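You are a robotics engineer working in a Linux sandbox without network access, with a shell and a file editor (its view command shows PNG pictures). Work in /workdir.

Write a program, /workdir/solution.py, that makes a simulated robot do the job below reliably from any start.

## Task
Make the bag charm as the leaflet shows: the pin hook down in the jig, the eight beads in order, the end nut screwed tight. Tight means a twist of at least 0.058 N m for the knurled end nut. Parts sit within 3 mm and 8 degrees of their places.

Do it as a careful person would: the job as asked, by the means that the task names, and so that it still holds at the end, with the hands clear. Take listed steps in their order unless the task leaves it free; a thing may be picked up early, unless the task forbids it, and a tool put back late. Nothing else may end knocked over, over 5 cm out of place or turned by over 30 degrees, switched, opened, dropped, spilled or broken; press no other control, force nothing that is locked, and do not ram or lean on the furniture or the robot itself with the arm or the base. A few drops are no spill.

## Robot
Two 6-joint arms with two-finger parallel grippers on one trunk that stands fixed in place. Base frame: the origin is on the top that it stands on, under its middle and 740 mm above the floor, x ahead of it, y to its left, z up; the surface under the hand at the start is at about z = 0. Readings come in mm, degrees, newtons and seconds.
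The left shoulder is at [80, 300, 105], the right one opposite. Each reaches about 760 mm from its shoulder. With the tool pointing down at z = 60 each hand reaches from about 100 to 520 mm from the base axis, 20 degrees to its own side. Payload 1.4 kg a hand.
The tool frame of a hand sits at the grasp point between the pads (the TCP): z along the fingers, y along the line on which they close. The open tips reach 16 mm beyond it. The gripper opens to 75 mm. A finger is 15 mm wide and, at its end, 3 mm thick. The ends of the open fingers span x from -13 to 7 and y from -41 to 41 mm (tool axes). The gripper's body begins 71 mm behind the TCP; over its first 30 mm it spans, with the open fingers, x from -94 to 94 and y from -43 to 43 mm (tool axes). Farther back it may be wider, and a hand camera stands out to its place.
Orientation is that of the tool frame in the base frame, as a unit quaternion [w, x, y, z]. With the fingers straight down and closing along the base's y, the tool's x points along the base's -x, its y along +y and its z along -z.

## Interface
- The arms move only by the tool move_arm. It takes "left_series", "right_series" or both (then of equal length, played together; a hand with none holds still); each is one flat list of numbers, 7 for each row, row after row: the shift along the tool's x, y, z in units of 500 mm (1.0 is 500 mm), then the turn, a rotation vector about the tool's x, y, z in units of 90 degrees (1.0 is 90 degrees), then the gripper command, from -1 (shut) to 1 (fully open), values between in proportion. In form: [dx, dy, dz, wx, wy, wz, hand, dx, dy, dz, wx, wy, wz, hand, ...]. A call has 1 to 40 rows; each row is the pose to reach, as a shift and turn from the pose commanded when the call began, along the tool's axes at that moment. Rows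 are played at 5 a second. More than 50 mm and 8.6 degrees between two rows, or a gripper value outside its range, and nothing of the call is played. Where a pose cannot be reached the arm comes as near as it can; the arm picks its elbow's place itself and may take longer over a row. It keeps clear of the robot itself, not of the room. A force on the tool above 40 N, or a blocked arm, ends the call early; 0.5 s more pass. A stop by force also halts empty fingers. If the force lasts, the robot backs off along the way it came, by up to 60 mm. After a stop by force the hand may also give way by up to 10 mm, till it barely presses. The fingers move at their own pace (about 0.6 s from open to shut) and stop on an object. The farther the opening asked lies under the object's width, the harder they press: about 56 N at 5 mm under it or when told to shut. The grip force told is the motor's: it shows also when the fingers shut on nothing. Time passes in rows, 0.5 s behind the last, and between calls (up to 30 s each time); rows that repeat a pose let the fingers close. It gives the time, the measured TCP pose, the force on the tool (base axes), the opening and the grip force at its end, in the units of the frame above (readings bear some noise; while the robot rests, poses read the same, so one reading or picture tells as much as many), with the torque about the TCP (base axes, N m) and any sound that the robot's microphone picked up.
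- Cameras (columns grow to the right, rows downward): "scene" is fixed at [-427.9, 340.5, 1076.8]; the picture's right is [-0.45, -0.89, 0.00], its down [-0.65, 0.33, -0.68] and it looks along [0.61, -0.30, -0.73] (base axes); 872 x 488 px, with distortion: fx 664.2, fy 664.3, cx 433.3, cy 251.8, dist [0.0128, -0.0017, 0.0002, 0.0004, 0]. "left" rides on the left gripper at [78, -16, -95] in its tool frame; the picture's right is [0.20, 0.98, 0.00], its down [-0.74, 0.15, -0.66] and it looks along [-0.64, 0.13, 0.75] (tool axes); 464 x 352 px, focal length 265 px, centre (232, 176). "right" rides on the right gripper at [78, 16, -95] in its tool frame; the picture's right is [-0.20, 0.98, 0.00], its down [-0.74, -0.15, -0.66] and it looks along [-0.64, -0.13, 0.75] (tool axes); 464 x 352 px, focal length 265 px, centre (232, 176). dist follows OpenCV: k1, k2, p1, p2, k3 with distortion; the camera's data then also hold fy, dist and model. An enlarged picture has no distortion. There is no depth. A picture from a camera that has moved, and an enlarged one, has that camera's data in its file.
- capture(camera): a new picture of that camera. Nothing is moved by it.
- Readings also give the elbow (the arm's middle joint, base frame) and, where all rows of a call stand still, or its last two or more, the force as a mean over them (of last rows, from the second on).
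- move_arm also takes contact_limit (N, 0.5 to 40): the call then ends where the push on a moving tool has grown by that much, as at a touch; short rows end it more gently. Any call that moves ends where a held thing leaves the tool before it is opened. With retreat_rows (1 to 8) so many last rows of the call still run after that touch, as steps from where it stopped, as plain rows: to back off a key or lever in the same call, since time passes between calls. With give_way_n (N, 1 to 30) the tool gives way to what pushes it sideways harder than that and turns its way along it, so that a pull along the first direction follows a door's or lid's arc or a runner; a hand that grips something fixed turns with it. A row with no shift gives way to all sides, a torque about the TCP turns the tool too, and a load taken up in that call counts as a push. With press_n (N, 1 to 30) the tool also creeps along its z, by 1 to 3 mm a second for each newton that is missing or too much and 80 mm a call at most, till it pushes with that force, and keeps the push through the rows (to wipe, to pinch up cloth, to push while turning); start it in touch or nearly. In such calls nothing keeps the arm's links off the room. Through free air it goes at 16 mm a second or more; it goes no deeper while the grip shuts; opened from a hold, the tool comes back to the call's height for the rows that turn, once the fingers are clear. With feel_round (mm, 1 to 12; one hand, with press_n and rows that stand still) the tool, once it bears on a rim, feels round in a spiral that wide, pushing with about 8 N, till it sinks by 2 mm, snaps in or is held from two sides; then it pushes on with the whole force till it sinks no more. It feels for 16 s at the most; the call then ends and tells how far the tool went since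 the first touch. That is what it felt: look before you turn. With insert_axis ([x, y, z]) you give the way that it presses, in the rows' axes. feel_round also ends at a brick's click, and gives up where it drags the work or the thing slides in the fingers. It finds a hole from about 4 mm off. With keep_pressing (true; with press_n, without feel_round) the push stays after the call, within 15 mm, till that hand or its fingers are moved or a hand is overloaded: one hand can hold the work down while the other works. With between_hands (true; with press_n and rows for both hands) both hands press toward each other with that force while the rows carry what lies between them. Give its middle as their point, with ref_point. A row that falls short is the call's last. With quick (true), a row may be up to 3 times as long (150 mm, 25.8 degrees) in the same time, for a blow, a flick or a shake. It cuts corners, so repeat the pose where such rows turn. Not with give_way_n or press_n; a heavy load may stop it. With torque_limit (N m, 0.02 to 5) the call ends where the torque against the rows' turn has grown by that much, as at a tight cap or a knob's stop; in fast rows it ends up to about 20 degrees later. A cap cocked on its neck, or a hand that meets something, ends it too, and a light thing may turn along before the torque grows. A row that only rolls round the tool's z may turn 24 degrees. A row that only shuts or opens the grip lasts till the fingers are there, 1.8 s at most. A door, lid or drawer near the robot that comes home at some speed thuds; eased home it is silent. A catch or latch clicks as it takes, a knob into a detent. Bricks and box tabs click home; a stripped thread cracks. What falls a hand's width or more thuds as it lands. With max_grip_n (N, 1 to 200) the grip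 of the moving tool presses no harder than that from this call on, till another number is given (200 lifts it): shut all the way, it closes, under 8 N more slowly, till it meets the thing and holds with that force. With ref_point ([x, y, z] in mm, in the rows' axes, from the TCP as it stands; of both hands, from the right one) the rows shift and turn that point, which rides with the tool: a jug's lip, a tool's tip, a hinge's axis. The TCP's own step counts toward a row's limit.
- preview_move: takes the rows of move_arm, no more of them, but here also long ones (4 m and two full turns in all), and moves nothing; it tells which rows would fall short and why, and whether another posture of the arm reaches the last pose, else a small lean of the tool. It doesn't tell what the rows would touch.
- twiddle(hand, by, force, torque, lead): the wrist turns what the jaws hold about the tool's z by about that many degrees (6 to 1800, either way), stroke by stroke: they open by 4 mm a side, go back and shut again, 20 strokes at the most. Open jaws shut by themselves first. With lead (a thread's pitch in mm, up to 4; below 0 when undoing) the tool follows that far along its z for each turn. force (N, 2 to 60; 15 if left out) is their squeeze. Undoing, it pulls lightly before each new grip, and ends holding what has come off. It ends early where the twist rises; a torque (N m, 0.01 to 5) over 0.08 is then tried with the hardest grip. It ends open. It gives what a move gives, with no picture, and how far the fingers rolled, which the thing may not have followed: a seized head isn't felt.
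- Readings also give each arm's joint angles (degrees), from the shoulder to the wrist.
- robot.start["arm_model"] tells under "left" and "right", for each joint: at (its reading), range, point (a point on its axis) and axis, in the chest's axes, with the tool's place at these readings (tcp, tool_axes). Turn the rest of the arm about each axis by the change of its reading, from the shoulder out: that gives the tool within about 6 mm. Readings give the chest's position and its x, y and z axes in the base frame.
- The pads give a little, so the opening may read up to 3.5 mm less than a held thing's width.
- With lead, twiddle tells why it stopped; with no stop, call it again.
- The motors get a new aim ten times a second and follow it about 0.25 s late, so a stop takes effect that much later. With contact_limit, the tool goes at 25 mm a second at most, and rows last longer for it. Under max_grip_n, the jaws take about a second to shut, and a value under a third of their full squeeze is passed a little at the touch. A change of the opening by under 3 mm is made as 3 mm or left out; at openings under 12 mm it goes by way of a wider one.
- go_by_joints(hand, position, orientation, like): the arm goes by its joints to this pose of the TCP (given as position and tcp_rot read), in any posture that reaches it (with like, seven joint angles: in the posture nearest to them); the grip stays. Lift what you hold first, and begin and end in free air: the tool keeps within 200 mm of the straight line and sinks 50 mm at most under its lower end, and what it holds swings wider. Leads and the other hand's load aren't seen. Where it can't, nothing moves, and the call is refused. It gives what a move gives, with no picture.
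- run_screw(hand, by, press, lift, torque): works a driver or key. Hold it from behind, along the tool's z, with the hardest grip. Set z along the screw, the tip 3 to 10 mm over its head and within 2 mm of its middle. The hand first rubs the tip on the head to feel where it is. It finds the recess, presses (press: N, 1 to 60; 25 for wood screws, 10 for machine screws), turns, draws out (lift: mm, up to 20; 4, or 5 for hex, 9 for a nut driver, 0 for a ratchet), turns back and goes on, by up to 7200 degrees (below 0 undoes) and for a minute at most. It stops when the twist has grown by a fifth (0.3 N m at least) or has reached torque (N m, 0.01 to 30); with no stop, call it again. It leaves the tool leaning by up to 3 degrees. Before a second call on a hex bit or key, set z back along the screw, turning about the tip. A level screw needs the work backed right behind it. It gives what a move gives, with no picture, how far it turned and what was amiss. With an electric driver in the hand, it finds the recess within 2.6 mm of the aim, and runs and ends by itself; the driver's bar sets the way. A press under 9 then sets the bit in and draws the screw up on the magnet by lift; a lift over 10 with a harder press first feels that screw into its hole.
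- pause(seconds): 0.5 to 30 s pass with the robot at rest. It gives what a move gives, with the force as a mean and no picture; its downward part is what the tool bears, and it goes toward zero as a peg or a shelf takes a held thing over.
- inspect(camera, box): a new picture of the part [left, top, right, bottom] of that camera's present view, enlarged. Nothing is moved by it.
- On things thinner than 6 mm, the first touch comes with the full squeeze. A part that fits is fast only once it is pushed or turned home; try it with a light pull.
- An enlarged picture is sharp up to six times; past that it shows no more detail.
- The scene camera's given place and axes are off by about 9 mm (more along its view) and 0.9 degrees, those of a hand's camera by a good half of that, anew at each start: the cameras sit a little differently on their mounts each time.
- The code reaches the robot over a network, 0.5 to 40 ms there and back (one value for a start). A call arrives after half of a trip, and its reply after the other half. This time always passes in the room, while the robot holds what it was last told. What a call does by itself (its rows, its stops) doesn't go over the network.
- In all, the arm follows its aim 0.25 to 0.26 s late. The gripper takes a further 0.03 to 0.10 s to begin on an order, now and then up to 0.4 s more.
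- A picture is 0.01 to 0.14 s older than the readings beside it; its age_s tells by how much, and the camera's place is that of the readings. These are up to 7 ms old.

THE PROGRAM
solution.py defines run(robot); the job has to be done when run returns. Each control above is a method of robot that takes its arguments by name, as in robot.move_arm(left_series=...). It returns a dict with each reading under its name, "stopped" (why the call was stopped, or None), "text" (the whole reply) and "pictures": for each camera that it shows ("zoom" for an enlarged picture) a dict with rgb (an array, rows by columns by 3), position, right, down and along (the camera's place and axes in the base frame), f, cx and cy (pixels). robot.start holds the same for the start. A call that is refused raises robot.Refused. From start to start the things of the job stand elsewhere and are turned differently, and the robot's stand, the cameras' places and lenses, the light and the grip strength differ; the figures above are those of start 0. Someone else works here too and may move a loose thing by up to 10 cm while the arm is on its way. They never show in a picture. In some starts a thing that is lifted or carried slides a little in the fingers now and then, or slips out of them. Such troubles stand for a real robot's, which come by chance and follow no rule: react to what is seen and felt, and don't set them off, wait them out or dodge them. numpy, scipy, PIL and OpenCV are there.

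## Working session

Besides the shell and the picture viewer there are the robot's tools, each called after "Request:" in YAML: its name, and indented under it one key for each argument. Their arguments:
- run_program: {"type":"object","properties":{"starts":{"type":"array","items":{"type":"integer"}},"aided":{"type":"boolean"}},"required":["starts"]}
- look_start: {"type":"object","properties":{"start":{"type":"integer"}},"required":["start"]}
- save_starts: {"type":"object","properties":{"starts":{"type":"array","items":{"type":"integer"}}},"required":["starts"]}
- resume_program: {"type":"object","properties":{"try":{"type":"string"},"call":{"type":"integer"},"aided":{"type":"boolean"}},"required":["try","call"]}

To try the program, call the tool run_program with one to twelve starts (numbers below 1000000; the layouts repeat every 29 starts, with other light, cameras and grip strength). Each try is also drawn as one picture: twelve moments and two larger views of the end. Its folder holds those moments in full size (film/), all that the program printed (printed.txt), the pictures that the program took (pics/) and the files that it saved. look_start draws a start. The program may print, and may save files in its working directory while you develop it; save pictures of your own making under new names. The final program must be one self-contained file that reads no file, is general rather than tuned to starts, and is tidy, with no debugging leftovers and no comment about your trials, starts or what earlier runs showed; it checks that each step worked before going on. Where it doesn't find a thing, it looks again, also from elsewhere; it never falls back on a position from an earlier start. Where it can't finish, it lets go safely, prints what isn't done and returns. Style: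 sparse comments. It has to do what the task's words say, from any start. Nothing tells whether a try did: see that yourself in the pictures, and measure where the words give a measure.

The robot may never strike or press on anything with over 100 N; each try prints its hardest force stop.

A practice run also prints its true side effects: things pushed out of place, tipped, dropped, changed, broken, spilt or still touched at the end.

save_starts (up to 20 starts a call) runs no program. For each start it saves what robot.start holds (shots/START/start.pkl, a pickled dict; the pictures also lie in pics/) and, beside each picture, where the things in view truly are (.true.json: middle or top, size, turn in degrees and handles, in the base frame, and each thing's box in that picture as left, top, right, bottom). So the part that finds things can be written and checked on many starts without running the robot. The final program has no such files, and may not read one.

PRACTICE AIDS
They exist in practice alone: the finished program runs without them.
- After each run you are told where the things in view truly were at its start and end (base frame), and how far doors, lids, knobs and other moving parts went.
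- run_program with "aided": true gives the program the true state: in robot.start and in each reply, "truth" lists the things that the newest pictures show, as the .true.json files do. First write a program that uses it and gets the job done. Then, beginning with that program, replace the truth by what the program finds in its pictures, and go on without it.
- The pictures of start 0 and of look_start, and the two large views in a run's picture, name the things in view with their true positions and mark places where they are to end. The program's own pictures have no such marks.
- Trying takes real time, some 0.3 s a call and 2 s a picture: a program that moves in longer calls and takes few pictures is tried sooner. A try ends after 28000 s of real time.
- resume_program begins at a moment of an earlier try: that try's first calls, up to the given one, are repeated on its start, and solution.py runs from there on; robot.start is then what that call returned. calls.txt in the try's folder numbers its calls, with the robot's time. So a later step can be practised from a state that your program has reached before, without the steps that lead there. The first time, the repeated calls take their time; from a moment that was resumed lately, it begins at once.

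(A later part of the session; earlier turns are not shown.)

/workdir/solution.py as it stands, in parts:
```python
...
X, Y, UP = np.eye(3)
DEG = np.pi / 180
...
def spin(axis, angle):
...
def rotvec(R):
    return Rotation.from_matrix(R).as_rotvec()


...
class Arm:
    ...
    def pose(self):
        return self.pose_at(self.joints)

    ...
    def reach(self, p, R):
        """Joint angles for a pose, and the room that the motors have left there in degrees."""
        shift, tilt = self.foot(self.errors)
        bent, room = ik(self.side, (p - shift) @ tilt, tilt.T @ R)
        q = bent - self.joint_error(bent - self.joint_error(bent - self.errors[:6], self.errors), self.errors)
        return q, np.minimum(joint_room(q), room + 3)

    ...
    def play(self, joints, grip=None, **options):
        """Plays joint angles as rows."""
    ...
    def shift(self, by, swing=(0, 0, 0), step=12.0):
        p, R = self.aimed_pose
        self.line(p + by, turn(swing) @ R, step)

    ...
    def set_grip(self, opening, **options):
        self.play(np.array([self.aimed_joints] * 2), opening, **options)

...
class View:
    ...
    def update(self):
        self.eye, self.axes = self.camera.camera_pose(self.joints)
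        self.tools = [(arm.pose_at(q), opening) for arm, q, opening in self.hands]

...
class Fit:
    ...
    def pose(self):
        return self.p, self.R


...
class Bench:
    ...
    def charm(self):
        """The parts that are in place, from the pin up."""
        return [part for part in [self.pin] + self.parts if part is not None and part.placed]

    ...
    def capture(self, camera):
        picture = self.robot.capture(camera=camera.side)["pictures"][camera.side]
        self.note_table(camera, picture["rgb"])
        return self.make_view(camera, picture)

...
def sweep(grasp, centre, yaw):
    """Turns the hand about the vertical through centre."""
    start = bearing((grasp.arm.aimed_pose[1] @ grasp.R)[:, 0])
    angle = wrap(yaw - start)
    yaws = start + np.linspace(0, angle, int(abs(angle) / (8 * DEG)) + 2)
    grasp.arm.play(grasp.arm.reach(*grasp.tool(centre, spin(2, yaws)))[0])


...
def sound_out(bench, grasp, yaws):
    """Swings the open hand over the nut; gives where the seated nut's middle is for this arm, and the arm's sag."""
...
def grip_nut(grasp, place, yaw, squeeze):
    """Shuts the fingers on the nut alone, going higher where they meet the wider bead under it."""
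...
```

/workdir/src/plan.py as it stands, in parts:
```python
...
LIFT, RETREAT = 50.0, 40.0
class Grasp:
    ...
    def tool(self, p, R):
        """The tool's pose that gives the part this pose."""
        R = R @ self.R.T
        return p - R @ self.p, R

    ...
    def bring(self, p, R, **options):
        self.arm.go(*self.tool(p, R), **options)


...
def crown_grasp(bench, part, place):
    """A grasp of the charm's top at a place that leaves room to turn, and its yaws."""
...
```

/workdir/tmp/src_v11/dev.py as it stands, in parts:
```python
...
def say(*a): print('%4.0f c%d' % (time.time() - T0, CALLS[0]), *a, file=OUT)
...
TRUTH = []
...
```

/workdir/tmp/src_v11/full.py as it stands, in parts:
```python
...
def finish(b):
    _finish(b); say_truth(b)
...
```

View /workdir/tmp/o.png

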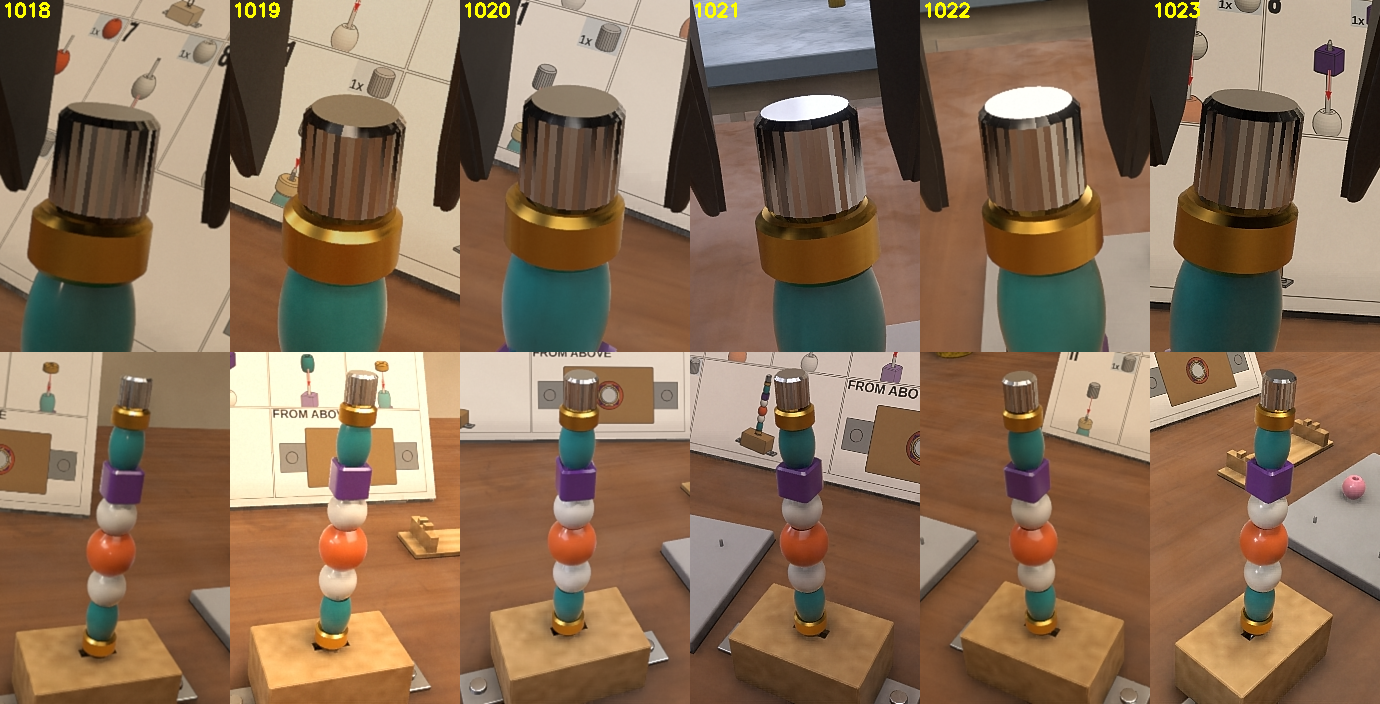

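```bash
cd /workdir && cat src/full.py src/dev.py; cat src/arm.py; sed -n 228,250p src/job.py; sed -n 343,388p src/job.py
```

```text
trace_calls('hunt','find_part','find_pin','examine','examine_pin','plan','take','carry','put_down','measure','align','refit','confirm','lower','beside_pin','spot_held',
            'permitted','stance','straighten','nudge','square_up','grip_nut','handy_way','restage','nut_gap','sound_out','sweep','let_go','recover','crown_grasp','Bench.park')
_go=Arm.go
def logged_go(self,p,R=None,**k):
    r=_go(self,p,R,**k); say('      go',self.side,p.round(1),'err',(self.pose[0]-p).round(1),'F',self.reading[self.side+'_force'],'open',self.opening); return r
Arm.go=logged_go
def say_truth(b):
    if not TRUTH or b.jig is None: return
    b.robot.capture(camera='scene')
    say('TRUTH',' | '.join('%s %s y%.0f t%.0f'%(t['name'].split()[0],np.array(t['centre'],int),t['yaw'],t['tilt']) for t in sorted(TRUTH,key=lambda t:t['centre'][2]) if norm((t['centre']-b.jig[0])[:2])<25 and t['name'].split()[0] in('charm','purple','knurled')))
def stepped(fn):
    def step(b,*a):
        say('STEP',fn.__name__,*map(brief,a))
        try: fn(b,*a)
        except Trouble as e: say('MISHAP',fn.__name__,e); raise
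        except Exception as e: say('MISHAP BUG',traceback.format_exc()[-1200:]); raise
        finally: dump(b)
        if fn.__name__=='take_stock': say('jig',b.jig[0],bearing(b.jig[1][:,0])/DEG,'rest',b.rest and b.rest[0],' '.join(map(brief,b.parts)))
        say_truth(b); checkpoint(b,'%s%d'%(fn.__name__,len(b.charm())))
    return step
for n in ('take_stock','stand_pin','thread','start_nut','screw','recover'): globals()[n]=stepped(globals()[n])
_set_grip=Arm.set_grip
def logged_grip(self,o,**k):
    tw=lambda: self.reading[self.side+'_torque'][2]
    before=tw(); r=_set_grip(self,o,**k)
    if sys._getframe(1).f_code.co_name=='screw': say('      TWIST %.2f -> %.2f'%(before,tw()),' '.join('%s%.0f'%(t['name'][0],t['yaw']) for t in TRUTH if t['name'].split()[0] in('charm','purple','knurled')))
    if o==0: say('      shut',self.side,k.get('max_grip_n'),'->',self.opening)
    return r
Arm.set_grip=logged_grip
def run(robot):
    b=dev_bench(robot)
    try: finish(b)
    except Exception as e: say(traceback.format_exc()); print('FAILED',e)
    import resource; say('END rss',resource.getrusage(0).ru_maxrss/1e3,'cpu',time.process_time())
    dump(b)
_twist=Arm.twist
def logged_twist(self,n):
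    t=_twist(self,n); say('      MEAN %.2f (%d)'%(t,n)); return t
Arm.twist=logged_twist
_finish=finish
def finish(b):
    _finish(b); say_truth(b)
class OutOfTime(BaseException): pass
_getattr=Proxy.__getattr__
def capped(self,name):
    if time.time()-T0>globals().get('CAP',2700): say('MISHAP OUT OF TIME'); raise OutOfTime()
    return _getattr(self,name)
Proxy.__getattr__=capped
def run(robot):
    b=dev_bench(robot)
    try: globals().get('experiment',finish)(b)
    except (Exception,OutOfTime) as e: say(traceback.format_exc()[-1500:]); print('FAILED',e)
    import resource; say('END rss',resource.getrusage(0).ru_maxrss/1e3,'cpu',time.process_time())
    dump(b)


# ---- development helpers
import pickle, time, traceback, base64, zlib, sys, os
np.set_printoptions(precision=2, suppress=True, linewidth=200)
LOG = []
OUT = open('out.txt', 'w', buffering=1)
T0 = time.time()
CALLS = [0]
def say(*a): print('%4.0f c%d' % (time.time() - T0, CALLS[0]), *a, file=OUT)
def caller(skip=('make_view', 'logged_view', 'zoom', 'close_up', 'capture', '<listcomp>', '<genexpr>', 'caller')):
    f = sys._getframe(1)
    while f.f_code.co_name in skip: f = f.f_back
    return f.f_code.co_name
_make_view = Bench.make_view
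def logged_view(self, camera, picture):
    v = _make_view(self, camera, picture); tag = caller()
    v.entry = dict(tag=tag, side=v.camera.side, png=cv2.imencode('.jpg' if tag == 'gather_views' else '.png', v.rgb)[1], f=v.f, centre=v.centre, joints=v.joints, table=v.table, call=CALLS[0],
                   hands=[(a.side, q, o) for a, q, o in v.hands], marks={}, n=len(LOG))
    LOG.append(v.entry); return v
Bench.make_view = logged_view
def mark(views, shape, fit):
    for v in views:
        if hasattr(v, 'entry'):
            uv = seen_edges(v, shape, fit.pose)[1]; old = v.entry['marks'].get(id(shape))
            if old is None or len(views) > 1 or fit.evidence >= old[2]: v.entry['marks'][id(shape)] = (uv.astype(np.float32), fit.score, fit.evidence if len(views) == 1 else 1e9)
_fit = Fit.__init__
def logged_fit(self, views, shape, *a, **k):
    _fit(self, views, shape, *a, **k); mark(views, shape, self)
Fit.__init__ = logged_fit
def state(b):
    return dict(errors=[c.errors for c in b.cameras], leaflet=b.leaflet, doubt=b.leaflet_doubt, boards=b.boards, jig=b.jig, rest=b.rest, more=dict(clutter=b.clutter, tight=b.tight), tables=b.tables,
                parts=[(p.kind.name, p.p, p.R) for p in b.parts], flags=[{k: v for k, v in vars(p).items() if k not in ('kind', 'p', 'R')} for p in b.parts],
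                pin=None if b.pin is None else b.pin.pose, pinflags=None if b.pin is None else {k: v for k, v in vars(b.pin).items() if k not in ('kind', 'p', 'R')},
                arms={s: (a.aim, a.grip, a.reading and {k: v for k, v in a.reading.items() if k not in ('pictures', 'truth')}) for s, a in b.arms.items()}, call=CALLS[0])
POINTS = []
def checkpoint(b, name): POINTS.append((name, pickle.loads(pickle.dumps(state(b))))); say('checkpoint', name)
def dump(b, **k):
    pickle.dump(dict(log=LOG, start={k: v for k, v in b.robot.start.items() if k != 'truth'}, state=state(b), points=POINTS, **k), open('log.pkl', 'wb'))
TRUTH = []
class Proxy:
    def __init__(self, robot, start=None):
        self.real, self.start, self.Refused = robot, start or robot.start, robot.Refused
    def __getattr__(self, name):
        def call(**k):
            CALLS[0] += 1
            r = getattr(self.real, name)(**k)
            if r.get('truth'): TRUTH[:] = r['truth']
            odd = [l for l in r.get('text', '').split('\n') if l.strip() and not l.startswith(('time', 'left_', 'right_', 'chest', 'left joints', 'right joints'))]
            if odd and name not in ('inspect', 'capture', 'preview_move'):
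                say('   TEXT', name, ' | '.join(odd)[:500])
                if 'left_position' in r and ('reach' in r['text'] or 'leant' in r['text']): say('     AT', [(s, r[s + '_position'], r[s + '_tcp_rot']) for s in SIDE])
            return r
        return call
def brief(x):
    if isinstance(x, Part): return '%s@%s z%s' % (x.kind.name if x.kind else 'pin', x.p.round(1), x.R[:, 2].round(2))
    if isinstance(x, Kind): return x.name
    if isinstance(x, Arm): return x.side
    if isinstance(x, Fit): return 'fit(%s z%s s%.2f e%.0f sh%.2f)' % (x.p.round(1), x.R[:, 2].round(2), x.score, x.evidence, x.shown)
    if isinstance(x, View): return 'v%d' % x.entry['n'] if hasattr(x, 'entry') else 'view'
    if isinstance(x, np.ndarray): return str(x.round(2)) if x.size < 8 else 'arr'
    if isinstance(x, (str, bool, int, type(None))): return str(x)
    if isinstance(x, float): return '%.2f' % x
    if isinstance(x, (list, tuple)): return '(' + ','.join(map(brief, x[:4])) + ')' if len(x) < 5 else '[%d]' % len(x)
    if type(x).__name__ == 'Grasp': return 'grasp(%s hp%s axis%s open%.0f)' % (x.arm.side, x.p.round(1), x.R[:, 2].round(2), x.opening)
    return ''
DEPTH = [0]
def trace_calls(*names):
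    def wrap_(fn):
        def traced(*a, **k):
            DEPTH[0] += 1; pad = ' ' * DEPTH[0]; head = fn.__name__ + '(' + ' '.join(filter(None, map(brief, a))) + ')'
            try: r = fn(*a, **k); say(pad + head, '->', brief(r)); return r
            except Trouble as e: say(pad + head, 'TROUBLE', e); raise
            except Exception as e: say(pad + head, 'TROUBLE BUG', traceback.format_exc()[-900:]); raise
            finally: DEPTH[0] -= 1
        return traced
    for n in names:
        if '.' in n: c, m = n.split('.'); setattr(globals()[c], m, wrap_(getattr(globals()[c], m)))
        else: globals()[n] = wrap_(globals()[n])
STRAYS = []
_play = Arm.play
def logged_play(self, joints, *a, **k):
    why = _play(self, joints, *a, **k); p, R = self.read_pose()
    off, ang = norm(p - self.aim[0]), norm(rotvec(R.T @ self.aim[1])) / DEG
    if (off > 8 or ang > 2.5) and STRAYS.append(0) is None and len(STRAYS) < 12: say('   STRAYED %s %.1f mm %.1f deg rows %d' % (self.side, off, ang, len(joints)), self.joints / DEG, self.aimed_joints / DEG)
    return why
Arm.play = logged_play
def restore(b, S):
    for c, e in zip(b.cameras, S['errors']): c.errors = e
    b.leaflet, b.leaflet_doubt, b.boards, b.jig, b.rest, b.tables = [S[k] for k in ('leaflet', 'doubt', 'boards', 'jig', 'rest', 'tables')]
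    b.parts = [Part(KINDS[k], (p, R)) for k, p, R in S['parts']]
    for p, f in zip(b.parts, S['flags']): vars(p).update(f)
    b.pin = None if S['pin'] is None else Pin(S['pin'])
    if b.pin: vars(b.pin).update(S['pinflags'])
    for s, a in b.arms.items(): a.aim, a.grip, a.reading = S['arms'][s]
    vars(b).update(S.get('more', {}))
def dev_bench(robot):
    if 'RESUME' not in globals(): return Bench(Proxy(robot))
    D = pickle.loads(zlib.decompress(base64.b64decode(RESUME)))
    for p in D['start']['pictures'].values(): p['rgb'] = np.zeros(p['rgb'], np.uint8)
    b = Bench(Proxy(robot, D['start'])); restore(b, D['state']); CALLS[0] = D['state']['call']
    for a in b.arms.values():
        a.reading = robot.start if 'left_position' in robot.start else a.reading
        if a.strayed(6): a.aim = a.read_pose()
    return b


# -------------------------------------------------------------------- arms

def picture_axes(picture):
    axes = np.array([picture["right"], picture["down"], picture["along"]], float).T
    return Rotation.from_matrix(axes).as_matrix()


class Arm:
    """One arm with its camera. Joint angles are the motors'; poses are true ones, by the calibration."""

    # joint offsets, sag per N m, camera shift and turn, shift and tilt of the arm's foot, wrist play
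    USUAL = np.r_[np.array([0, 0.4, 0, 0, 0, 0, 0, 0.03, 0.08, 0.2, 0.6, 0]) * DEG, np.zeros(6), 2.7, 0, 0,
                  np.array([0, -0.9, 0.3]) * DEG]
    SPREAD = np.r_[np.array([1, 0.7, 0.7, 2.8, 1.8, 3, 0.001, 0.06, 0.1, 0.4, 0.6, 0.3]) * DEG, 3.5, 3.5, 9.0,
                   [0.5 * DEG] * 3, 3.5, 3.0, 3.0, np.array([0.35, 0.4, 0.2]) * DEG]

    def __init__(self, robot, side):
        self.robot, self.side = robot, side
        self.errors = self.USUAL.copy()
        self.reading = robot.start
        self.aim = self.read_pose()
        self.grip, self.load, self.refused = self.opening, np.zeros((0, 4)), []
        picture = robot.start["pictures"][side]
        p, R = self.aim
        self.mount = R.T @ (picture["position"] - p), R.T @ picture_axes(picture)

    @property
    def opening(self):
        return self.reading[self.side + "_opening"]

    def read_pose(self):
        w, *xyz = self.reading[self.side + "_tcp_rot"]
        return np.array(self.reading[self.side + "_position"]), Rotation.from_quat(xyz + [w]).as_matrix()

    @property
    def joints(self):
        return ik(self.side, *self.read_pose())[0]

    @property
    def aimed_joints(self):
        return ik(self.side, *self.aim)[0]

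    @property
    def pose(self):
        return self.pose_at(self.joints)

    @property
    def aimed_pose(self):
        return self.pose_at(self.aimed_joints)

    def joint_error(self, q, errors):
        load = gravity_load(self.side, q)
        return errors[:6] + errors[6:12] * load + np.eye(6)[4] * errors[23] * np.tanh(load / 0.1)

    def foot(self, errors):
        place, tilt = shoulder(self.side) * [1, 1, 0], turn([*errors[21:23], 0])
        return place + errors[18:21] + 235 * errors[3] * X - tilt @ place, tilt

    def links(self, q, errors=None):
        errors = self.errors if errors is None else errors
        points, R = chain(self.side, q + self.joint_error(q, errors))
        shift, tilt = self.foot(errors)
        return shift + points @ tilt.T, tilt @ R

    def pose_at(self, q, errors=None):
        points, R = self.links(q, errors)
        return points[..., 4, :], R

    def reach(self, p, R):
        """Joint angles for a pose, and the room that the motors have left there in degrees."""
        shift, tilt = self.foot(self.errors)
        bent, room = ik(self.side, (p - shift) @ tilt, tilt.T @ R)
        q = bent - self.joint_error(bent - self.joint_error(bent - self.errors[:6], self.errors), self.errors)
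        return q, np.minimum(joint_room(q), room + 3)

    def spheres(self, q, opening):
        return arm_spheres(*self.links(q), np.r_[hand_spheres(self.side, opening), self.load])

    def camera_in_tool(self, errors=None):
        errors = self.errors if errors is None else errors
        return self.mount[0] + self.mount[1] @ errors[12:15], self.mount[1] @ turn(errors[15:18])

    def camera_pose(self, q, errors=None):
        p, R = self.pose_at(q, errors)
        shift, axes = self.camera_in_tool(errors)
        return p + R @ shift, R @ axes

    def picture_joints(self, picture):
        R = picture_axes(picture) @ self.mount[1].T
        return ik(self.side, picture["position"] - R @ self.mount[0], R)[0]

    def rows(self, joints, grip):
        (p, R), (points, axes) = self.aim, fk(self.side, joints)
        rows = np.c_[(points - p) @ R / 500, rotvec(R.T @ axes) / (np.pi / 2),
                     np.full(len(joints), np.clip(grip / 37.5 - 1, -1, 1))]
        return {self.side + "_series": rows.ravel().tolist()}

    def may_pass(self, joints, grip, vias=()):
        """Whether the robot's own guard lets the arm take all of these joint angles, coming by way of the vias."""
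        corners = [self.aimed_joints, *vias, joints[0]]
        lead = np.concatenate([np.linspace(a, b, 30 // (len(vias) + 1)) for a, b in zip(corners, corners[1:])])
        text = self.robot.preview_move(**self.rows(np.r_[lead, joints], grip))["text"]
        short = re.search(r"fall short: row ([\d, ]+)", text)
        return not short or int(short[1].split(",")[-1]) <= len(lead)

    def play(self, joints, grip=None, **options):
        """Plays joint angles as rows."""
        self.grip = self.grip if grip is None else grip
        for first in range(0, len(joints), 40):
            part = joints[first:first + 40]
            self.reading = self.robot.move_arm(**self.rows(part, self.grip), **options)
            self.aim, why, text = fk(self.side, part[-1]), self.reading["stopped"], self.reading["text"]
            if why or (self.strayed(2.5) and "out of reach" in text):
                self.refused.append(part[-1])
                self.aim = self.read_pose()
                raise Trouble(why or "the arm did not get to a pose")
        if self.strayed(12):    # it may still be swinging
            self.reading = {**self.robot.pause(seconds=1.0), "text": text}

    def strayed(self, by):
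        p, R = self.read_pose()
        return norm(p - self.aim[0]) + 150 * norm(rotvec(R.T @ self.aim[1])) > by

    def pace(self, joints, step):
        """Rows along a finely sampled way: even steps, eased at both ends."""
        points, axes = fk(self.side, joints)
        turns = norm(rotvec(np.swapaxes(axes[:-1], 1, 2) @ axes[1:]))
        cost = np.maximum(norm(np.diff(points, axis=0)) / step, turns / min(7.5 * DEG, step * 0.5 * DEG))
        cost = np.r_[0, np.cumsum(cost + 1e-9)]
        count = int(np.ceil(cost[-1])) + 1
        speed = np.ones(count)
        speed[[0, -1]] = 0.5
        at = np.cumsum(speed) / speed.sum() * cost[-1]
        return np.stack([np.interp(at, cost, j) for j in joints.T], 1)

    def follow(self, corners, step):
        corners = [self.aimed_joints] + list(corners)
        fine = np.concatenate([np.linspace(a, b, 40) for a, b in zip(corners, corners[1:])])
        self.play(self.pace(fine, step))
        if self.strayed(10):
            self.aim = self.read_pose()

    def way_to(self, p, R):
        """The joint angles along a straight way of the aim; None if it leaves the arm's reach."""
        p0, R0 = self.aimed_pose
        share = np.linspace(0, 1, 30)[:, None]
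        joints, room = self.reach(p0 + share * (p - p0), R0 @ turn(share * rotvec(R0.T @ R)))
        return None if room.min() < min(0, room[0] - 0.5) else joints

    def line(self, p, R, step=12.0):
        joints = self.way_to(p, R)
        if joints is None:
            raise Trouble("a pose is out of reach")
        self.play(self.pace(joints, step))

    def shift(self, by, swing=(0, 0, 0), step=12.0):
        p, R = self.aimed_pose
        self.line(p + by, turn(swing) @ R, step)

    def may_shift(self, by):
        p, R = self.aimed_pose
        joints = self.way_to(p + by, R)
        return joints is not None and self.may_pass(joints[2::3], self.grip)

    def back_off(self, by):
        """Draws the hand back along its fingers, or as nearly so as the joints and the robot's guard allow."""
        R = self.aimed_pose[1]
        for length, slant in itertools.product((by, by / 2), (0, 0.4, -0.4, 1, -1, 2.5)):
            way = length * unit(slant * np.sign(R[2, 0]) * R[:, 0] - R[:, 2])
            if way[2] > -1 and self.may_shift(way):
                return self.shift(way)

    def go(self, p, R, tolerance=0.7, tries=3, step=12.0):
        """Moves straight until the pose that is read is the given one."""
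        start = self.aimed_pose
        for _ in range(tries):
            self.shift(p - self.pose[0], rotvec(R @ self.pose[1].T), step)
            if self.strayed(30) or "leant on" in self.reading["text"]:
                self.refused.append(self.aimed_joints)
                self.line(*start)
                raise Trouble("the arm is blocked")
            if norm(p - self.pose[0]) < tolerance:
                return

    def set_grip(self, opening, **options):
        self.play(np.array([self.aimed_joints] * 2), opening, **options)

    def twist(self, count):
        """The torque on the tool about the vertical, as a mean of so many readings."""
        readings = [self.reading] + [self.robot.pause(seconds=0.5) for _ in range(count - 1)]
        return np.mean([reading[self.side + "_torque"][2] for reading in readings])
            return squared(kind, axes, R)
    raise Trouble(f"the {kind.name} part stays {off:.1f} mm off its line")


def lower(grasp, places, R, step=3.0):
    """Takes the held part down through the places; tells whether nothing was in its way."""
    for place in places:
        grasp.bring(place, R, step=step, tries=1)
        if (grasp.held()[0] - place)[2] > 3.5:
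            return False
    return True


def sweep(grasp, centre, yaw):
    """Turns the hand about the vertical through centre."""
    start = bearing((grasp.arm.aimed_pose[1] @ grasp.R)[:, 0])
    angle = wrap(yaw - start)
    yaws = start + np.linspace(0, angle, int(abs(angle) / (8 * DEG)) + 2)
    grasp.arm.play(grasp.arm.reach(*grasp.tool(centre, spin(2, yaws)))[0])


# --------------------------------------------------------------- the charm

    arm.set_grip(grasp.opening)
    arm.back_off(RETREAT)


def square_up(bench, cube):
    """Turns the cube on the charm square to the jig, less what tightening will turn it."""
    wanted, allowed = (bench.jig[1], 4.0) if bench.tight else (bench.jig[1] @ spin(2, 2.5 * DEG), 2.5)
    shape = Stack([(part.kind.shape, (part.p - cube.p)[2]) for part in bench.charm() if part.p[2] >= cube.p[2]], 1)
    for attempt in range(4):
        fits = (search(view, shape, upright_poses(cube.kind, cube.p), 4, [2, 2, 0.4, 0.01, 0.01, 0.2], grain=0.3)
                for view in charm_views(bench, cube.p, 25))
        fit = next((fit for fit in fits if fit and fit.score > 0.25), None)
        if fit is None:
            raise Trouble("the cube does not show on the charm")
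        off = wrap(bearing(fit.R[:, 0]) - bearing(wanted[:, 0]), np.pi / 2)
        cube.R = spin(2, off) @ wanted
        grasp = abs(off) > (allowed + 0.5 * attempt) * DEG and plan(bench, cube, lambda grasp: (slant_merit(grasp),))
        if not grasp:
            if abs(off) > 7 * DEG:
                raise Trouble("there is no room to turn the cube")
            return
        bench.tight = bench.tight and abs(off) < 9 * DEG    # the nut may turn back with the cube
        nudge(bench, grasp, (shape, cube.pose), cube.pose, (cube.p, wanted))
    raise Trouble("the cube does not stay square")


def straighten(bench):
    """Stands the pin upright if it leans, and squares the cube on it."""
    pin, top = bench.pin, bench.charm()[-1]
    part = top if top.kind is NUT else pin
    height = (top.p - pin.p)[2] if top.kind is NUT else max(PIN_TIP - 12, bench.stack_top() + 8.5)
    for allowed in (1.8, 2.0, 2.3, 2.6):
        pose = stance(bench, allowed)
        if pose is None:
            raise Trouble("the pin does not show in the jig")
        p, R = pose
        if norm((p + PIN_TIP * R[:, 2] - pin.p)[:2]) < allowed:
            cube = next((part for part in bench.charm() if part.kind.square), None)
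            return cube and square_up(bench, cube)
        grasp, yaws = crown_grasp(bench, part, pin.at(height))
        crown = np.r_[p[:2], JIG_TOP] + height * R[:, 2]
        grasp.opening, upright = 36.0, spin(2, yaws[len(yaws) // 2])
        anchor = charm_anchor(bench, height, 35)[0], (crown, R)
        nudge(bench, grasp, anchor, (crown, axes_along(R[:, 2]) @ upright), (pin.at(height), upright))
    raise Trouble("the pin leans in the jig")
```

```bash
cd /workdir && cat tmp/chk.sh tmp/seg.sh build.sh tmp/resume.py tmp/ed.py; ls runs/057_start1000; grep -n -i -E "twist|gap|stroke" runs/057_start1000/out.txt | tail -90
```

```text
#!/bin/bash
for d in /workdir/runs/$1_start*; do echo == ${d##*/} L$(( ${d##*start} % 29 )) $(tail -1 $d/out.txt) restage $(grep -c "restage(" $d/out.txt) nudge $(grep -c "nudge(" $d/out.txt) strokes $(grep -c "MEAN" $d/out.txt); grep -E "MISHAP|TEXT" $d/out.txt | grep -vE "click|TEXT pause|twist" | cut -c1-${2:-170} | head -${3:-8}; grep TRUTH $d/out.txt | tail -1 | cut -c1-150; grep MEAN $d/out.txt | awk '{printf "%s ",$4}'; echo; done
#!/bin/bash
# seg.sh run start c0 c1 [width]
awk -v a=$3 -v b=$4 '$2 ~ /^c/ {c=substr($2,2)+0; if (c>=a && c<=b) print}' /workdir/runs/$1_start$2/out.txt | grep -v "spot_held\|stops so far: [0-9]*, the hardest at [0-9]* N$" | sed -e 's/  */ /g; s/\[ /[/g; s/ \]/]/g' | cut -c1-${5:-200}
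#!/bin/bash
# build.sh out extra...
out=$1; shift
cat $(for m in kin world arm vision shapes calib scene survey find plan job; do [ -f src/$m.py ] && echo src/$m.py; done) "$@" > $out
# resume.py RUN POINT exp.py : builds solution.py that goes on from a checkpoint
import sys,pickle,glob,zlib,base64,subprocess
run,point,*exps=sys.argv[1:]
path=glob.glob('/workdir/runs/'+run.replace('_','_start'))[0]
D=pickle.load(open(path+'/log.pkl','rb')); S=D['state'] if point=='end' else [s for n,s in D['points'] if n==point][-1]
for p in D['start']['pictures'].values(): p['rgb']=p['rgb'].shape
open('/workdir/tmp/state.py','w').write('RESUME = %r\nPOINT_NAME = %r\n'%(base64.b64encode(zlib.compress(pickle.dumps(dict(start=D['start'],state=S)))),point))
subprocess.run(['./build.sh','solution.py','src/dev.py','tmp/state.py']+exps,cwd='/workdir')
print(path.split('/')[-1],'call',S['call'])
def sub(path, old, new):
    path='/workdir/src/'+path+'.py'
    s=open(path).read(); assert s.count(old)==1,(path,old,s.count(old)); open(path,'w').write(s.replace(old,new))
def replace_def(path, name, new):
    import re
    path='/workdir/src/'+path+'.py'; s=open(path).read()
    m=re.search(r'^( *)(def|class) %s\b.*?\n(?=\n*(\1|)\S|\Z)'%name, s, re.S|re.M); ind=m.group(1)
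    lines=s[m.start():].split('\n'); n=1
    while n<len(lines) and (not lines[n].strip() or lines[n].startswith(ind+' ')): n+=1
    while not lines[n-1].strip(): n-=1
    open(path,'w').write(s[:m.start()]+new.strip('\n')+'\n'+'\n'.join(lines[n:]))
calls.txt
film
film.png
log.pkl
out.txt
pics
printed.txt
solution.py
380: 927 c569  nut_gap(right 4.20) -> 4.16
397: 970 c592  nut_gap(left 2.10) -> 4.37
403: 993 c596       TWIST 0.06 -> 0.05 c89 p0 k-28
405: 996 c598  nut_gap(left 4.37) -> 3.97
411:1022 c602       TWIST 0.03 -> -0.01 c89 p0 k-133
413:1025 c604  nut_gap(left 3.97) -> 3.94
419:1051 c608       TWIST 0.05 -> -0.01 c88 p0 k122
421:1054 c610  nut_gap(left 3.94) -> 3.71
427:1078 c614       TWIST 0.08 -> 0.03 c89 p0 k18
429:1080 c616  nut_gap(left 3.71) -> 3.14
435:1101 c620       TWIST 0.03 -> -0.02 c88 p-1 k-87
437:1104 c622  nut_gap(left 3.14) -> 2.92
443:1122 c626       TWIST 0.07 -> 0.02 c88 p-1 k168
445:1125 c628  nut_gap(left 2.92) -> 2.70
451:1144 c632       TWIST 0.07 -> -0.01 c89 p-1 k64
453:1147 c634  nut_gap(left 2.70) -> 2.64
459:1168 c638       TWIST 0.07 -> 0.05 c88 p-1 k-41
461:1170 c640  nut_gap(left 2.64) -> 2.39
467:1191 c644       TWIST 0.06 -> -0.03 c88 p-1 k-146
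469:1194 c646  nut_gap(left 2.39) -> 2.22
475:1216 c650       TWIST 0.09 -> 0.01 c88 p-1 k109
477:1220 c652  nut_gap(left 2.22) -> 2.03
483:1243 c656       TWIST 0.05 -> 0.02 c88 p-1 k5
485:1246 c658  nut_gap(left 2.03) -> 1.96
491:1267 c662       TWIST 0.03 -> 0.00 c88 p-2 k-99
493:1269 c664  nut_gap(left 1.96) -> 1.74
499:1293 c668       TWIST 0.01 -> 0.01 c88 p-2 k156
501:1296 c670  nut_gap(left 1.74) -> 1.52
507:1316 c674       TWIST -0.01 -> 0.06 c88 p-2 k51
509:1319 c676  nut_gap(left 1.52) -> 1.35
515:1339 c680       TWIST 0.05 -> 0.00 c88 p-2 k-54
517:1341 c682  nut_gap(left 1.35) -> 1.18
523:1367 c688       TWIST 0.06 -> 0.04 c88 p-2 k-158
525:1369 c690  nut_gap(left 1.18) -> 1.02
531:1400 c696       TWIST 0.07 -> -0.03 c88 p-2 k97
533:1403 c698  nut_gap(left 1.02) -> 0.74
539:1434 c704       TWIST 0.04 -> 0.05 c88 p-2 k-7
541:1436 c706  nut_gap(left 0.74) -> 0.62
547:1465 c712       TWIST 0.05 -> 0.03 c88 p-2 k-112
549:1468 c714  nut_gap(left 0.62) -> 0.53
555:1496 c720       TWIST 0.19 -> 0.09 c88 p-3 k145
557:1498 c722  nut_gap(left 0.53) -> 0.51
563:1517 c728       TWIST 0.24 -> 0.05 c88 p-3 k111
565:1519 c730  nut_gap(left 0.51) -> 0.41
571:1540 c736       TWIST 0.23 -> 0.04 c88 p-4 k106
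573:1542 c738  nut_gap(left 0.41) -> 0.49
```

```bash
cd /workdir && cat > src/exp_tight.py <<'EOF'
CAP=6000
def yaws_true(b):
    b.robot.capture(camera='scene'); out={t['name'][0]:t['yaw'] for t in TRUTH if t['name'].split()[0] in('charm','purple','knurled')}
    if 'k' not in out:
        b.robot.capture(camera=ARM[0].side); out.update({t['name'][0]:t['yaw'] for t in TRUTH if t['name'].split()[0] in('charm','purple','knurled')})
    return ' '.join('%s%.0f'%kv for kv in sorted(out.items()))
ARM=[None]
def probe(b,grasp,centre,y0,y1,limit,tag):
    arm=grasp.arm; R0=arm.pose[1]; t0=arm.reading[arm.side+'_torque'][2]
    ys=np.linspace(y0,y1,min(40,int(abs(y1-y0)/(2.5*DEG))+2)); why=None
    try: arm.play(arm.reach(*grasp.tool(centre,spin(2,ys)))[0],torque_limit=limit)
    except Trouble as e: why=str(e); arm.refused.pop()
    say('PROBE',tag,'limit',limit,'turned %.0f of %.0f'%(rotvec(arm.pose[1]@R0.T)[2]/DEG,(y1-y0)/DEG),'T %.2f -> %.2f'%(t0,arm.reading[arm.side+'_torque'][2]),'stop',why)
def test(b):
    nut=b.charm()[-1]
    grasp,yaws=crown_grasp(b,nut,nut.p); arm=ARM[0]=grasp.arm
    seated,sag=sound_out(b,grasp,yaws); gap=0.5
    centre=seated+sag+gap*UP
    grasp.bring(seated+gap*UP,spin(2,yaws[0]),step=6.0,tolerance=1.2,tries=2)
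    for limit in (0.04,0.06):
        probe(b,grasp,centre,yaws[0],yaws[-1],limit,'open'); sweep(grasp,centre,yaws[0])
    say('PROBE truth',yaws_true(b))
    for squeeze,limit in ((42,0.04),(42,0.06),(42,0.08),(42,0.10),(56,0.08),(56,0.12)):
        seated=seated+grip_nut(grasp,seated+gap*UP,yaws[0],squeeze)*UP/2; centre=seated+sag+gap*UP
        probe(b,grasp,centre,yaws[0],yaws[-1],limit,'tighten grip %d'%squeeze)
        arm.set_grip(grasp.opening); sweep(grasp,centre,yaws[0])
        say('PROBE truth',yaws_true(b))
    arm.shift(RETREAT*UP)
def experiment(b):
    finish(b); test(b)
EOF
./build.sh solution.py src/dev.py src/full.py src/exp_tight.py && python -m py_compile solution.py; grep -n "def crown_grasp" -A32 src/plan.py
```

```text
230:def crown_grasp(bench, part, place):
231-    """A grasp of the charm's top at a place that leaves room to turn, and its yaws."""
232-    options = [Grasp(arm, part, 13.3 * UP, orient(0.0, tilt * DEG).T, part.kind.width, 26.0)
233-               for tilt in (30, 25, 35, 40) for arm in bench.arms.values()]
234-    options = [(grasp, clear_turns(bench, grasp, place)) for grasp in options]
235-    grasp, yaws = max(options, key=lambda option: min(len(option[1]), 22))
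236-    if len(yaws) < 9:
237-        raise Trouble("there is no room at the top of the charm")
238-    return grasp, yaws
239-
240-
241-def free_spot(bench, arm, part):
242-    inward, radius = grid(np.arange(-40, 100, 5) * DEG, np.arange(220, 400, 20.0))
243-    spots = shoulder(arm.side) * [1, 1, 0] + radius[:, None] * (spin(2, -SIDE[arm.side] * inward) @ X)
244-    radii = np.arange(0, 130 if part.kind is PIN else 80, 12)
245-    heights = bench.distance(spots[:, None, None] + np.array([ring(r, 24, 24) for r in radii]), [part]).min(2)
246-    return spots[np.argmax(np.cumprod(heights > 22, 1).sum(1) - norm(spots - bench.jig[0]) / 200)]
247-
248-
249-def lies_free(bench, pin, spot, ways):
250-    """Whether the pin, laid about a spot in these directions, has bare table under it."""
251-    return bench.distance(spot + 24 * UP + np.arange(-95, 96, 10)[:, None] * ways[..., None, :], [pin]).min(-1) > 22
252-
253-
254-def handy_way(bench, arm, spot, part):
255-    """The direction in which a part lies best at a spot, and its worth: outward, or so that the pin can reach the jig."""
256-    outward = unit((spot - shoulder(arm.side)) * [1, 1, 0])
257-    for angle in (90, -90, 125, -125, 0, 180) if part.kind is PIN else ():
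258-        way = spin(2, -SIDE[arm.side] * angle * DEG) @ outward
259-        laid = Pin(lying_pin(spot + 4.5 * UP, way, np.pi / 2))
260-        if lies_free(bench, part, spot, way) and plan(bench, laid, into_jig(bench), without=[part]):
261-            return way, 1.0
262-    return outward, 0.2 if part.kind is PIN else 1.0
```

Request:
run_program:
  starts: [1018,1020,1021,1023,1015,1019]
  aided: true

```text
start 1018: the program ran to its end; ended at 1840 s after 1464 calls; force stops 0; side effects: none; picture: runs/061_start1018/film.png
truly, at the start (base frame, mm): charm pin middle [407.0, -92.0, 22.0], turned 0.0 degrees; gold disc bead middle [171.0, 127.0, 5.0], turned -6.0 degrees; teal barrel bead middle [300.0, -158.0, 10.0], turned 82.0 degrees; white round bead middle [239.0, 495.0, 9.0], turned 19.0 degrees; large orange bead middle [165.0, -11.0, 12.0], turned -17.0 degrees; white round bead middle [175.0, 266.0, 9.0], turned 80.0 degrees; purple cube bead middle [349.0, 214.0, 9.0], turned 98.0 degrees; teal barrel bead middle [416.0, 350.0, 10.0], turned 17.0 degrees; knurled end nut middle [190.0, -144.0, 8.0], turned 164.0 degrees; green cube bead middle [335.0, 395.0, 19.0], turned -90.0 degrees; bead board middle [305.0, 340.0, 8.0], turned -90.0 degrees; black barrel bead middle [275.0, 340.0, 20.0], turned -90.0 degrees; pin rest middle [408.0, -95.0, 13.0], turned -90.0 degrees; leaflet middle [653.0, 258.0, 133.0], turned -105.0 degrees; pink round bead middle [335.0, -40.0, 19.0], turned -90.0 degrees; bead board middle [305.0, -40.0, 8.0], turned -90.0 degrees
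truly, at the end (base frame, mm): gold disc bead middle [280.0, 150.0, 41.0], turned 66.0 degrees; teal barrel bead middle [280.0, 151.0, 152.0], turned 151.0 degrees; white round bead middle [280.0, 150.0, 116.0], turned -89.0 degrees; large orange bead middle [280.0, 150.0, 95.0], turned 61.0 degrees; white round bead middle [280.0, 151.0, 75.0], turned -105.0 degrees; purple cube bead middle [280.0, 151.0, 133.0], turned 175.0 degrees; teal barrel bead middle [280.0, 151.0, 56.0], turned -72.0 degrees; gold disc bead middle [280.0, 151.0, 166.0], turned -106.0 degrees; knurled end nut middle [280.0, 150.0, 178.0], turned 114.0 degrees; black barrel bead middle [275.0, 340.0, 20.0], turned -90.0 degrees; pink round bead middle [335.0, -40.0, 19.0], turned -90.0 degrees; bead board middle [305.0, -40.0, 8.0], turned -90.0 degrees; bead board middle [305.0, 340.0, 8.0], turned -90.0 degrees; green cube bead middle [335.0, 395.0, 19.0], turned -90.0 degrees; pin rest middle [405.0, -95.0, 13.0], turned -90.0 degrees; leaflet middle [653.0, 258.0, 133.0], turned -105.0 degrees
Trying again, as the white bead does not go on the pin.
Trying again, as the orange bead does not go on the pin.
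The nut is seated, and the twist has risen by 0.15 N m.
The charm is made.

start 1020: the program ran to its end; ended at 1242 s after 965 calls; force stops 0; side effects: none; picture: runs/061_start1020/film.png
truly, at the start (base frame, mm): charm pin middle [430.0, -129.0, 22.0], turned 5.0 degrees; gold disc bead middle [126.0, 272.0, 5.0], turned 5.0 degrees; teal barrel bead middle [142.0, 105.0, 10.0], turned 15.0 degrees; white round bead middle [99.0, -86.0, 9.0], turned 12.0 degrees; large orange bead middle [354.0, 90.0, 12.0], turned 102.0 degrees; white round bead middle [441.0, 193.0, 9.0], turned -86.0 degrees; purple cube bead middle [126.0, 206.0, 9.0], turned 173.0 degrees; teal barrel bead middle [416.0, 369.0, 8.0], turned -160.0 degrees; gold disc bead middle [466.0, 84.0, 5.0], turned -43.0 degrees; knurled end nut middle [182.0, 62.0, 8.0], turned 160.0 degrees; bead board middle [331.0, 329.0, 8.0], turned -89.0 degrees; green cube bead middle [360.0, 384.0, 19.0], turned -89.0 degrees; black barrel bead middle [301.0, 329.0, 20.0], turned -89.0 degrees; pin rest middle [431.0, -132.0, 13.0], turned -85.0 degrees; pink round bead middle [335.0, -90.0, 19.0], turned -90.0 degrees; bead board middle [305.0, -90.0, 8.0], turned -90.0 degrees
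truly, at the end (base frame, mm): gold disc bead middle [280.0, 101.0, 166.0], turned 18.0 degrees; teal barrel bead middle [280.0, 100.0, 56.0], turned 9.0 degrees; white round bead middle [280.0, 101.0, 116.0], turned 100.0 degrees; large orange bead middle [280.0, 100.0, 95.0], turned 124.0 degrees; white round bead middle [280.0, 100.0, 75.0], turned -117.0 degrees; purple cube bead middle [281.0, 101.0, 133.0], turned -95.0 degrees; teal barrel bead middle [280.0, 101.0, 152.0], turned 79.0 degrees; gold disc bead middle [280.0, 100.0, 41.0], turned -52.0 degrees; knurled end nut middle [280.0, 100.0, 178.0], turned 177.0 degrees; pink round bead middle [335.0, -90.0, 19.0], turned -90.0 degrees; bead board middle [305.0, -90.0, 8.0], turned -90.0 degrees; black barrel bead middle [301.0, 329.0, 20.0], turned -89.0 degrees; bead board middle [331.0, 329.0, 8.0], turned -89.0 degrees; pin rest middle [429.0, -132.0, 13.0], turned -84.0 degrees; green cube bead middle [360.0, 384.0, 19.0], turned -89.0 degrees; leaflet middle [659.0, 63.0, 133.0], turned -102.0 degrees
The nut is seated, and the twist has risen by 0.05 N m.
The charm is made.

start 1021: the program ran to its end; ended at 1150 s after 845 calls; force stops 0; side effects: none; picture: runs/061_start1021/film.png
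truly, at the start (base frame, mm): charm pin middle [446.0, -253.0, 22.0], turned 15.0 degrees; gold disc bead middle [313.0, 67.0, 15.0], turned 126.0 degrees; teal barrel bead middle [420.0, 34.0, 10.0], turned -36.0 degrees; white round bead middle [200.0, 209.0, 9.0], turned 91.0 degrees; large orange bead middle [381.0, -105.0, 12.0], turned -173.0 degrees; white round bead middle [210.0, -81.0, 9.0], turned -160.0 degrees; purple cube bead middle [426.0, 175.0, 9.0], turned -78.0 degrees; teal barrel bead middle [209.0, 3.0, 10.0], turned -151.0 degrees; gold disc bead middle [433.0, -90.0, 5.0], turned 113.0 degrees; knurled end nut middle [327.0, -24.0, 8.0], turned -45.0 degrees; pink round bead middle [335.0, -240.0, 19.0], turned -90.0 degrees; pin rest middle [447.0, -256.0, 13.0], turned -75.0 degrees; bead board middle [305.0, -240.0, 8.0], turned -90.0 degrees; green cube bead middle [335.0, 173.0, 19.0], turned -84.0 degrees; bead board middle [311.0, 115.0, 8.0], turned -84.0 degrees; black barrel bead middle [281.0, 112.0, 20.0], turned -84.0 degrees
truly, at the end (base frame, mm): gold disc bead middle [280.0, -49.0, 166.0], turned 42.0 degrees; teal barrel bead middle [280.0, -49.0, 56.0], turned -73.0 degrees; white round bead middle [280.0, -49.0, 116.0], turned 19.0 degrees; large orange bead middle [280.0, -49.0, 95.0], turned -150.0 degrees; white round bead middle [280.0, -49.0, 75.0], turned -132.0 degrees; purple cube bead middle [280.0, -50.0, 133.0], turned -94.0 degrees; teal barrel bead middle [280.0, -49.0, 152.0], turned -129.0 degrees; gold disc bead middle [280.0, -49.0, 41.0], turned 68.0 degrees; knurled end nut middle [280.0, -50.0, 178.0], turned -45.0 degrees; black barrel bead middle [281.0, 112.0, 20.0], turned -84.0 degrees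; bead board middle [311.0, 115.0, 8.0], turned -84.0 degrees; pink round bead middle [335.0, -240.0, 19.0], turned -90.0 degrees; bead board middle [305.0, -240.0, 8.0], turned -90.0 degrees; green cube bead middle [335.0, 173.0, 19.0], turned -84.0 degrees; leaflet middle [564.0, 73.0, 133.0], turned -91.0 degrees; pin rest middle [447.0, -256.0, 13.0], turned -75.0 degrees
The nut is seated, and the twist has risen by 0.09 N m.
The charm is made.

start 1023: the program ran to its end; ended at 1658 s after 1281 calls; force stops 0; side effects: none; picture: runs/061_start1023/film.png
truly, at the start (base frame, mm): charm pin middle [328.0, -303.0, 22.0], turned 0.0 degrees; gold disc bead middle [304.0, -134.0, 5.0], turned 22.0 degrees; teal barrel bead middle [251.0, -154.0, 10.0], turned -70.0 degrees; white round bead middle [389.0, 20.0, 9.0], turned -146.0 degrees; large orange bead middle [91.0, -158.0, 12.0], turned 115.0 degrees; white round bead middle [101.0, -88.0, 9.0], turned -111.0 degrees; purple cube bead middle [90.0, -44.0, 9.0], turned 175.0 degrees; teal barrel bead middle [107.0, 33.0, 10.0], turned -175.0 degrees; gold disc bead middle [366.0, -118.0, 5.0], turned 90.0 degrees; knurled end nut middle [22.0, -197.0, 8.0], turned 11.0 degrees; pin rest middle [329.0, -306.0, 13.0], turned -90.0 degrees; leaflet middle [550.0, -214.0, 133.0], turned -94.0 degrees; pink round bead middle [235.0, -290.0, 19.0], turned -90.0 degrees; bead board middle [205.0, -290.0, 8.0], turned -90.0 degrees; sealed bead jar middle [630.0, 290.0, 40.0], turned -81.0 degrees; green cube bead middle [235.0, 145.0, 19.0], turned -90.0 degrees
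truly, at the end (base frame, mm): gold disc bead middle [180.0, -100.0, 42.0], turned -8.0 degrees; teal barrel bead middle [181.0, -100.0, 152.0], turned -101.0 degrees; white round bead middle [180.0, -100.0, 75.0], turned -177.0 degrees; large orange bead middle [181.0, -100.0, 95.0], turned 39.0 degrees; white round bead middle [181.0, -100.0, 116.0], turned -172.0 degrees; purple cube bead middle [181.0, -100.0, 133.0], turned 88.0 degrees; teal barrel bead middle [180.0, -100.0, 56.0], turned 76.0 degrees; gold disc bead middle [181.0, -100.0, 166.0], turned 53.0 degrees; knurled end nut middle [180.0, -100.0, 178.0], turned 51.0 degrees; pink round bead middle [235.0, -290.0, 19.0], turned -90.0 degrees; bead board middle [205.0, -290.0, 8.0], turned -90.0 degrees; pin rest middle [329.0, -306.0, 13.0], turned -90.0 degrees; bead board middle [205.0, 90.0, 8.0], turned -90.0 degrees; leaflet middle [550.0, -214.0, 133.0], turned -94.0 degrees
Trying again, as the arm did not get to a pose.
Trying again, as the arm did not get to a pose.
Trying again, as the arm did not get to a pose.
Trying again, as the arm did not get to a pose.
The nut is seated, and the twist has risen by 0.12 N m.
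The charm is made.

start 1015: the program ran to its end; ended at 1315 s after 949 calls; force stops 0; side effects: none; picture: runs/061_start1015/film.png
truly, at the start (base frame, mm): charm pin middle [513.0, -126.0, 22.0], turned 42.0 degrees; gold disc bead middle [297.0, 64.0, 5.0], turned 33.0 degrees; teal barrel bead middle [367.0, -44.0, 10.0], turned 24.0 degrees; white round bead middle [341.0, 99.0, 9.0], turned -124.0 degrees; large orange bead middle [261.0, 36.0, 12.0], turned 29.0 degrees; white round bead middle [153.0, -82.0, 9.0], turned 107.0 degrees; purple cube bead middle [248.0, 176.0, 9.0], turned -154.0 degrees; teal barrel bead middle [287.0, -13.0, 10.0], turned 165.0 degrees; gold disc bead middle [379.0, -306.0, 5.0], turned 104.0 degrees; knurled end nut middle [142.0, -144.0, 8.0], turned 174.0 degrees; bead board middle [385.0, -166.0, 8.0], turned -45.0 degrees; pink round bead middle [407.0, -145.0, 19.0], turned -45.0 degrees; leaflet middle [399.0, 274.0, 133.0], turned -52.0 degrees; pin rest middle [516.0, -128.0, 13.0], turned -48.0 degrees; sealed bead jar middle [276.0, 544.0, 40.0], turned -36.0 degrees; green cube bead middle [99.0, 163.0, 19.0], turned -45.0 degrees
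truly, at the end (base frame, mm): charm pin middle [234.0, -50.0, 93.0], turned 133.0 degrees; gold disc bead middle [234.0, -50.0, 166.0], turned 29.0 degrees; teal barrel bead middle [234.0, -50.0, 152.0], turned 23.0 degrees; white round bead middle [234.0, -50.0, 75.0], turned -128.0 degrees; large orange bead middle [234.0, -50.0, 95.0], turned -53.0 degrees; purple cube bead middle [234.0, -50.0, 133.0], turned -140.0 degrees; teal barrel bead middle [234.0, -50.0, 56.0], turned 97.0 degrees; gold disc bead middle [234.0, -50.0, 41.0], turned 164.0 degrees; knurled end nut middle [234.0, -50.0, 178.0], turned 132.0 degrees; black barrel bead middle [95.0, 81.0, 20.0], turned -45.0 degrees; bead board middle [117.0, 103.0, 8.0], turned -45.0 degrees; pink round bead middle [407.0, -145.0, 19.0], turned -45.0 degrees; bead board middle [385.0, -166.0, 8.0], turned -45.0 degrees; green cube bead middle [99.0, 163.0, 19.0], turned -45.0 degrees; pin rest middle [515.0, -128.0, 13.0], turned -47.0 degrees; leaflet middle [399.0, 274.0, 133.0], turned -52.0 degrees
Trying again, as the purple bead does not go on the pin.
The nut is seated, and the twist has risen by 0.14 N m.
The charm is made.

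start 1019: the program ran to its end; ended at 1526 s after 1254 calls; force stops 0; side effects: none; picture: runs/061_start1019/film.png
truly, at the start (base frame, mm): charm pin middle [428.0, -34.0, 22.0], turned -2.0 degrees; gold disc bead middle [241.0, 207.0, 5.0], turned -151.0 degrees; teal barrel bead middle [405.0, 166.0, 10.0], turned 170.0 degrees; white round bead middle [203.0, 403.0, 9.0], turned 9.0 degrees; large orange bead middle [134.0, -11.0, 12.0], turned 4.0 degrees; white round bead middle [373.0, 95.0, 9.0], turned 38.0 degrees; purple cube bead middle [172.0, 104.0, 9.0], turned 148.0 degrees; teal barrel bead middle [304.0, 300.0, 20.0], turned -38.0 degrees; gold disc bead middle [291.0, -139.0, 16.0], turned -95.0 degrees; knurled end nut middle [251.0, 47.0, 8.0], turned 66.0 degrees; bead board middle [345.0, 335.0, 8.0], turned -88.0 degrees; black barrel bead middle [315.0, 334.0, 20.0], turned -88.0 degrees; green cube bead middle [373.0, 391.0, 19.0], turned -88.0 degrees; leaflet middle [614.0, 163.0, 133.0], turned -91.0 degrees; pink round bead middle [345.0, -79.0, 19.0], turned -82.0 degrees; bead board middle [316.0, -83.0, 8.0], turned -82.0 degrees
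truly, at the end (base frame, mm): gold disc bead middle [280.0, 150.0, 42.0], turned -117.0 degrees; teal barrel bead middle [280.0, 151.0, 56.0], turned -127.0 degrees; white round bead middle [280.0, 151.0, 116.0], turned -130.0 degrees; large orange bead middle [280.0, 151.0, 95.0], turned 91.0 degrees; white round bead middle [280.0, 151.0, 75.0], turned 121.0 degrees; purple cube bead middle [280.0, 151.0, 133.0], turned -95.0 degrees; teal barrel bead middle [280.0, 151.0, 152.0], turned -145.0 degrees; gold disc bead middle [280.0, 151.0, 166.0], turned 18.0 degrees; knurled end nut middle [280.0, 151.0, 178.0], turned 131.0 degrees; black barrel bead middle [315.0, 334.0, 20.0], turned -88.0 degrees; bead board middle [345.0, 335.0, 8.0], turned -88.0 degrees; bead board middle [309.0, -73.0, 8.0], turned -81.0 degrees; green cube bead middle [373.0, 391.0, 19.0], turned -88.0 degrees; leaflet middle [614.0, 163.0, 133.0], turned -91.0 degrees
The nut is seated, and the twist has risen by 0.14 N m.
The charm is made.
```

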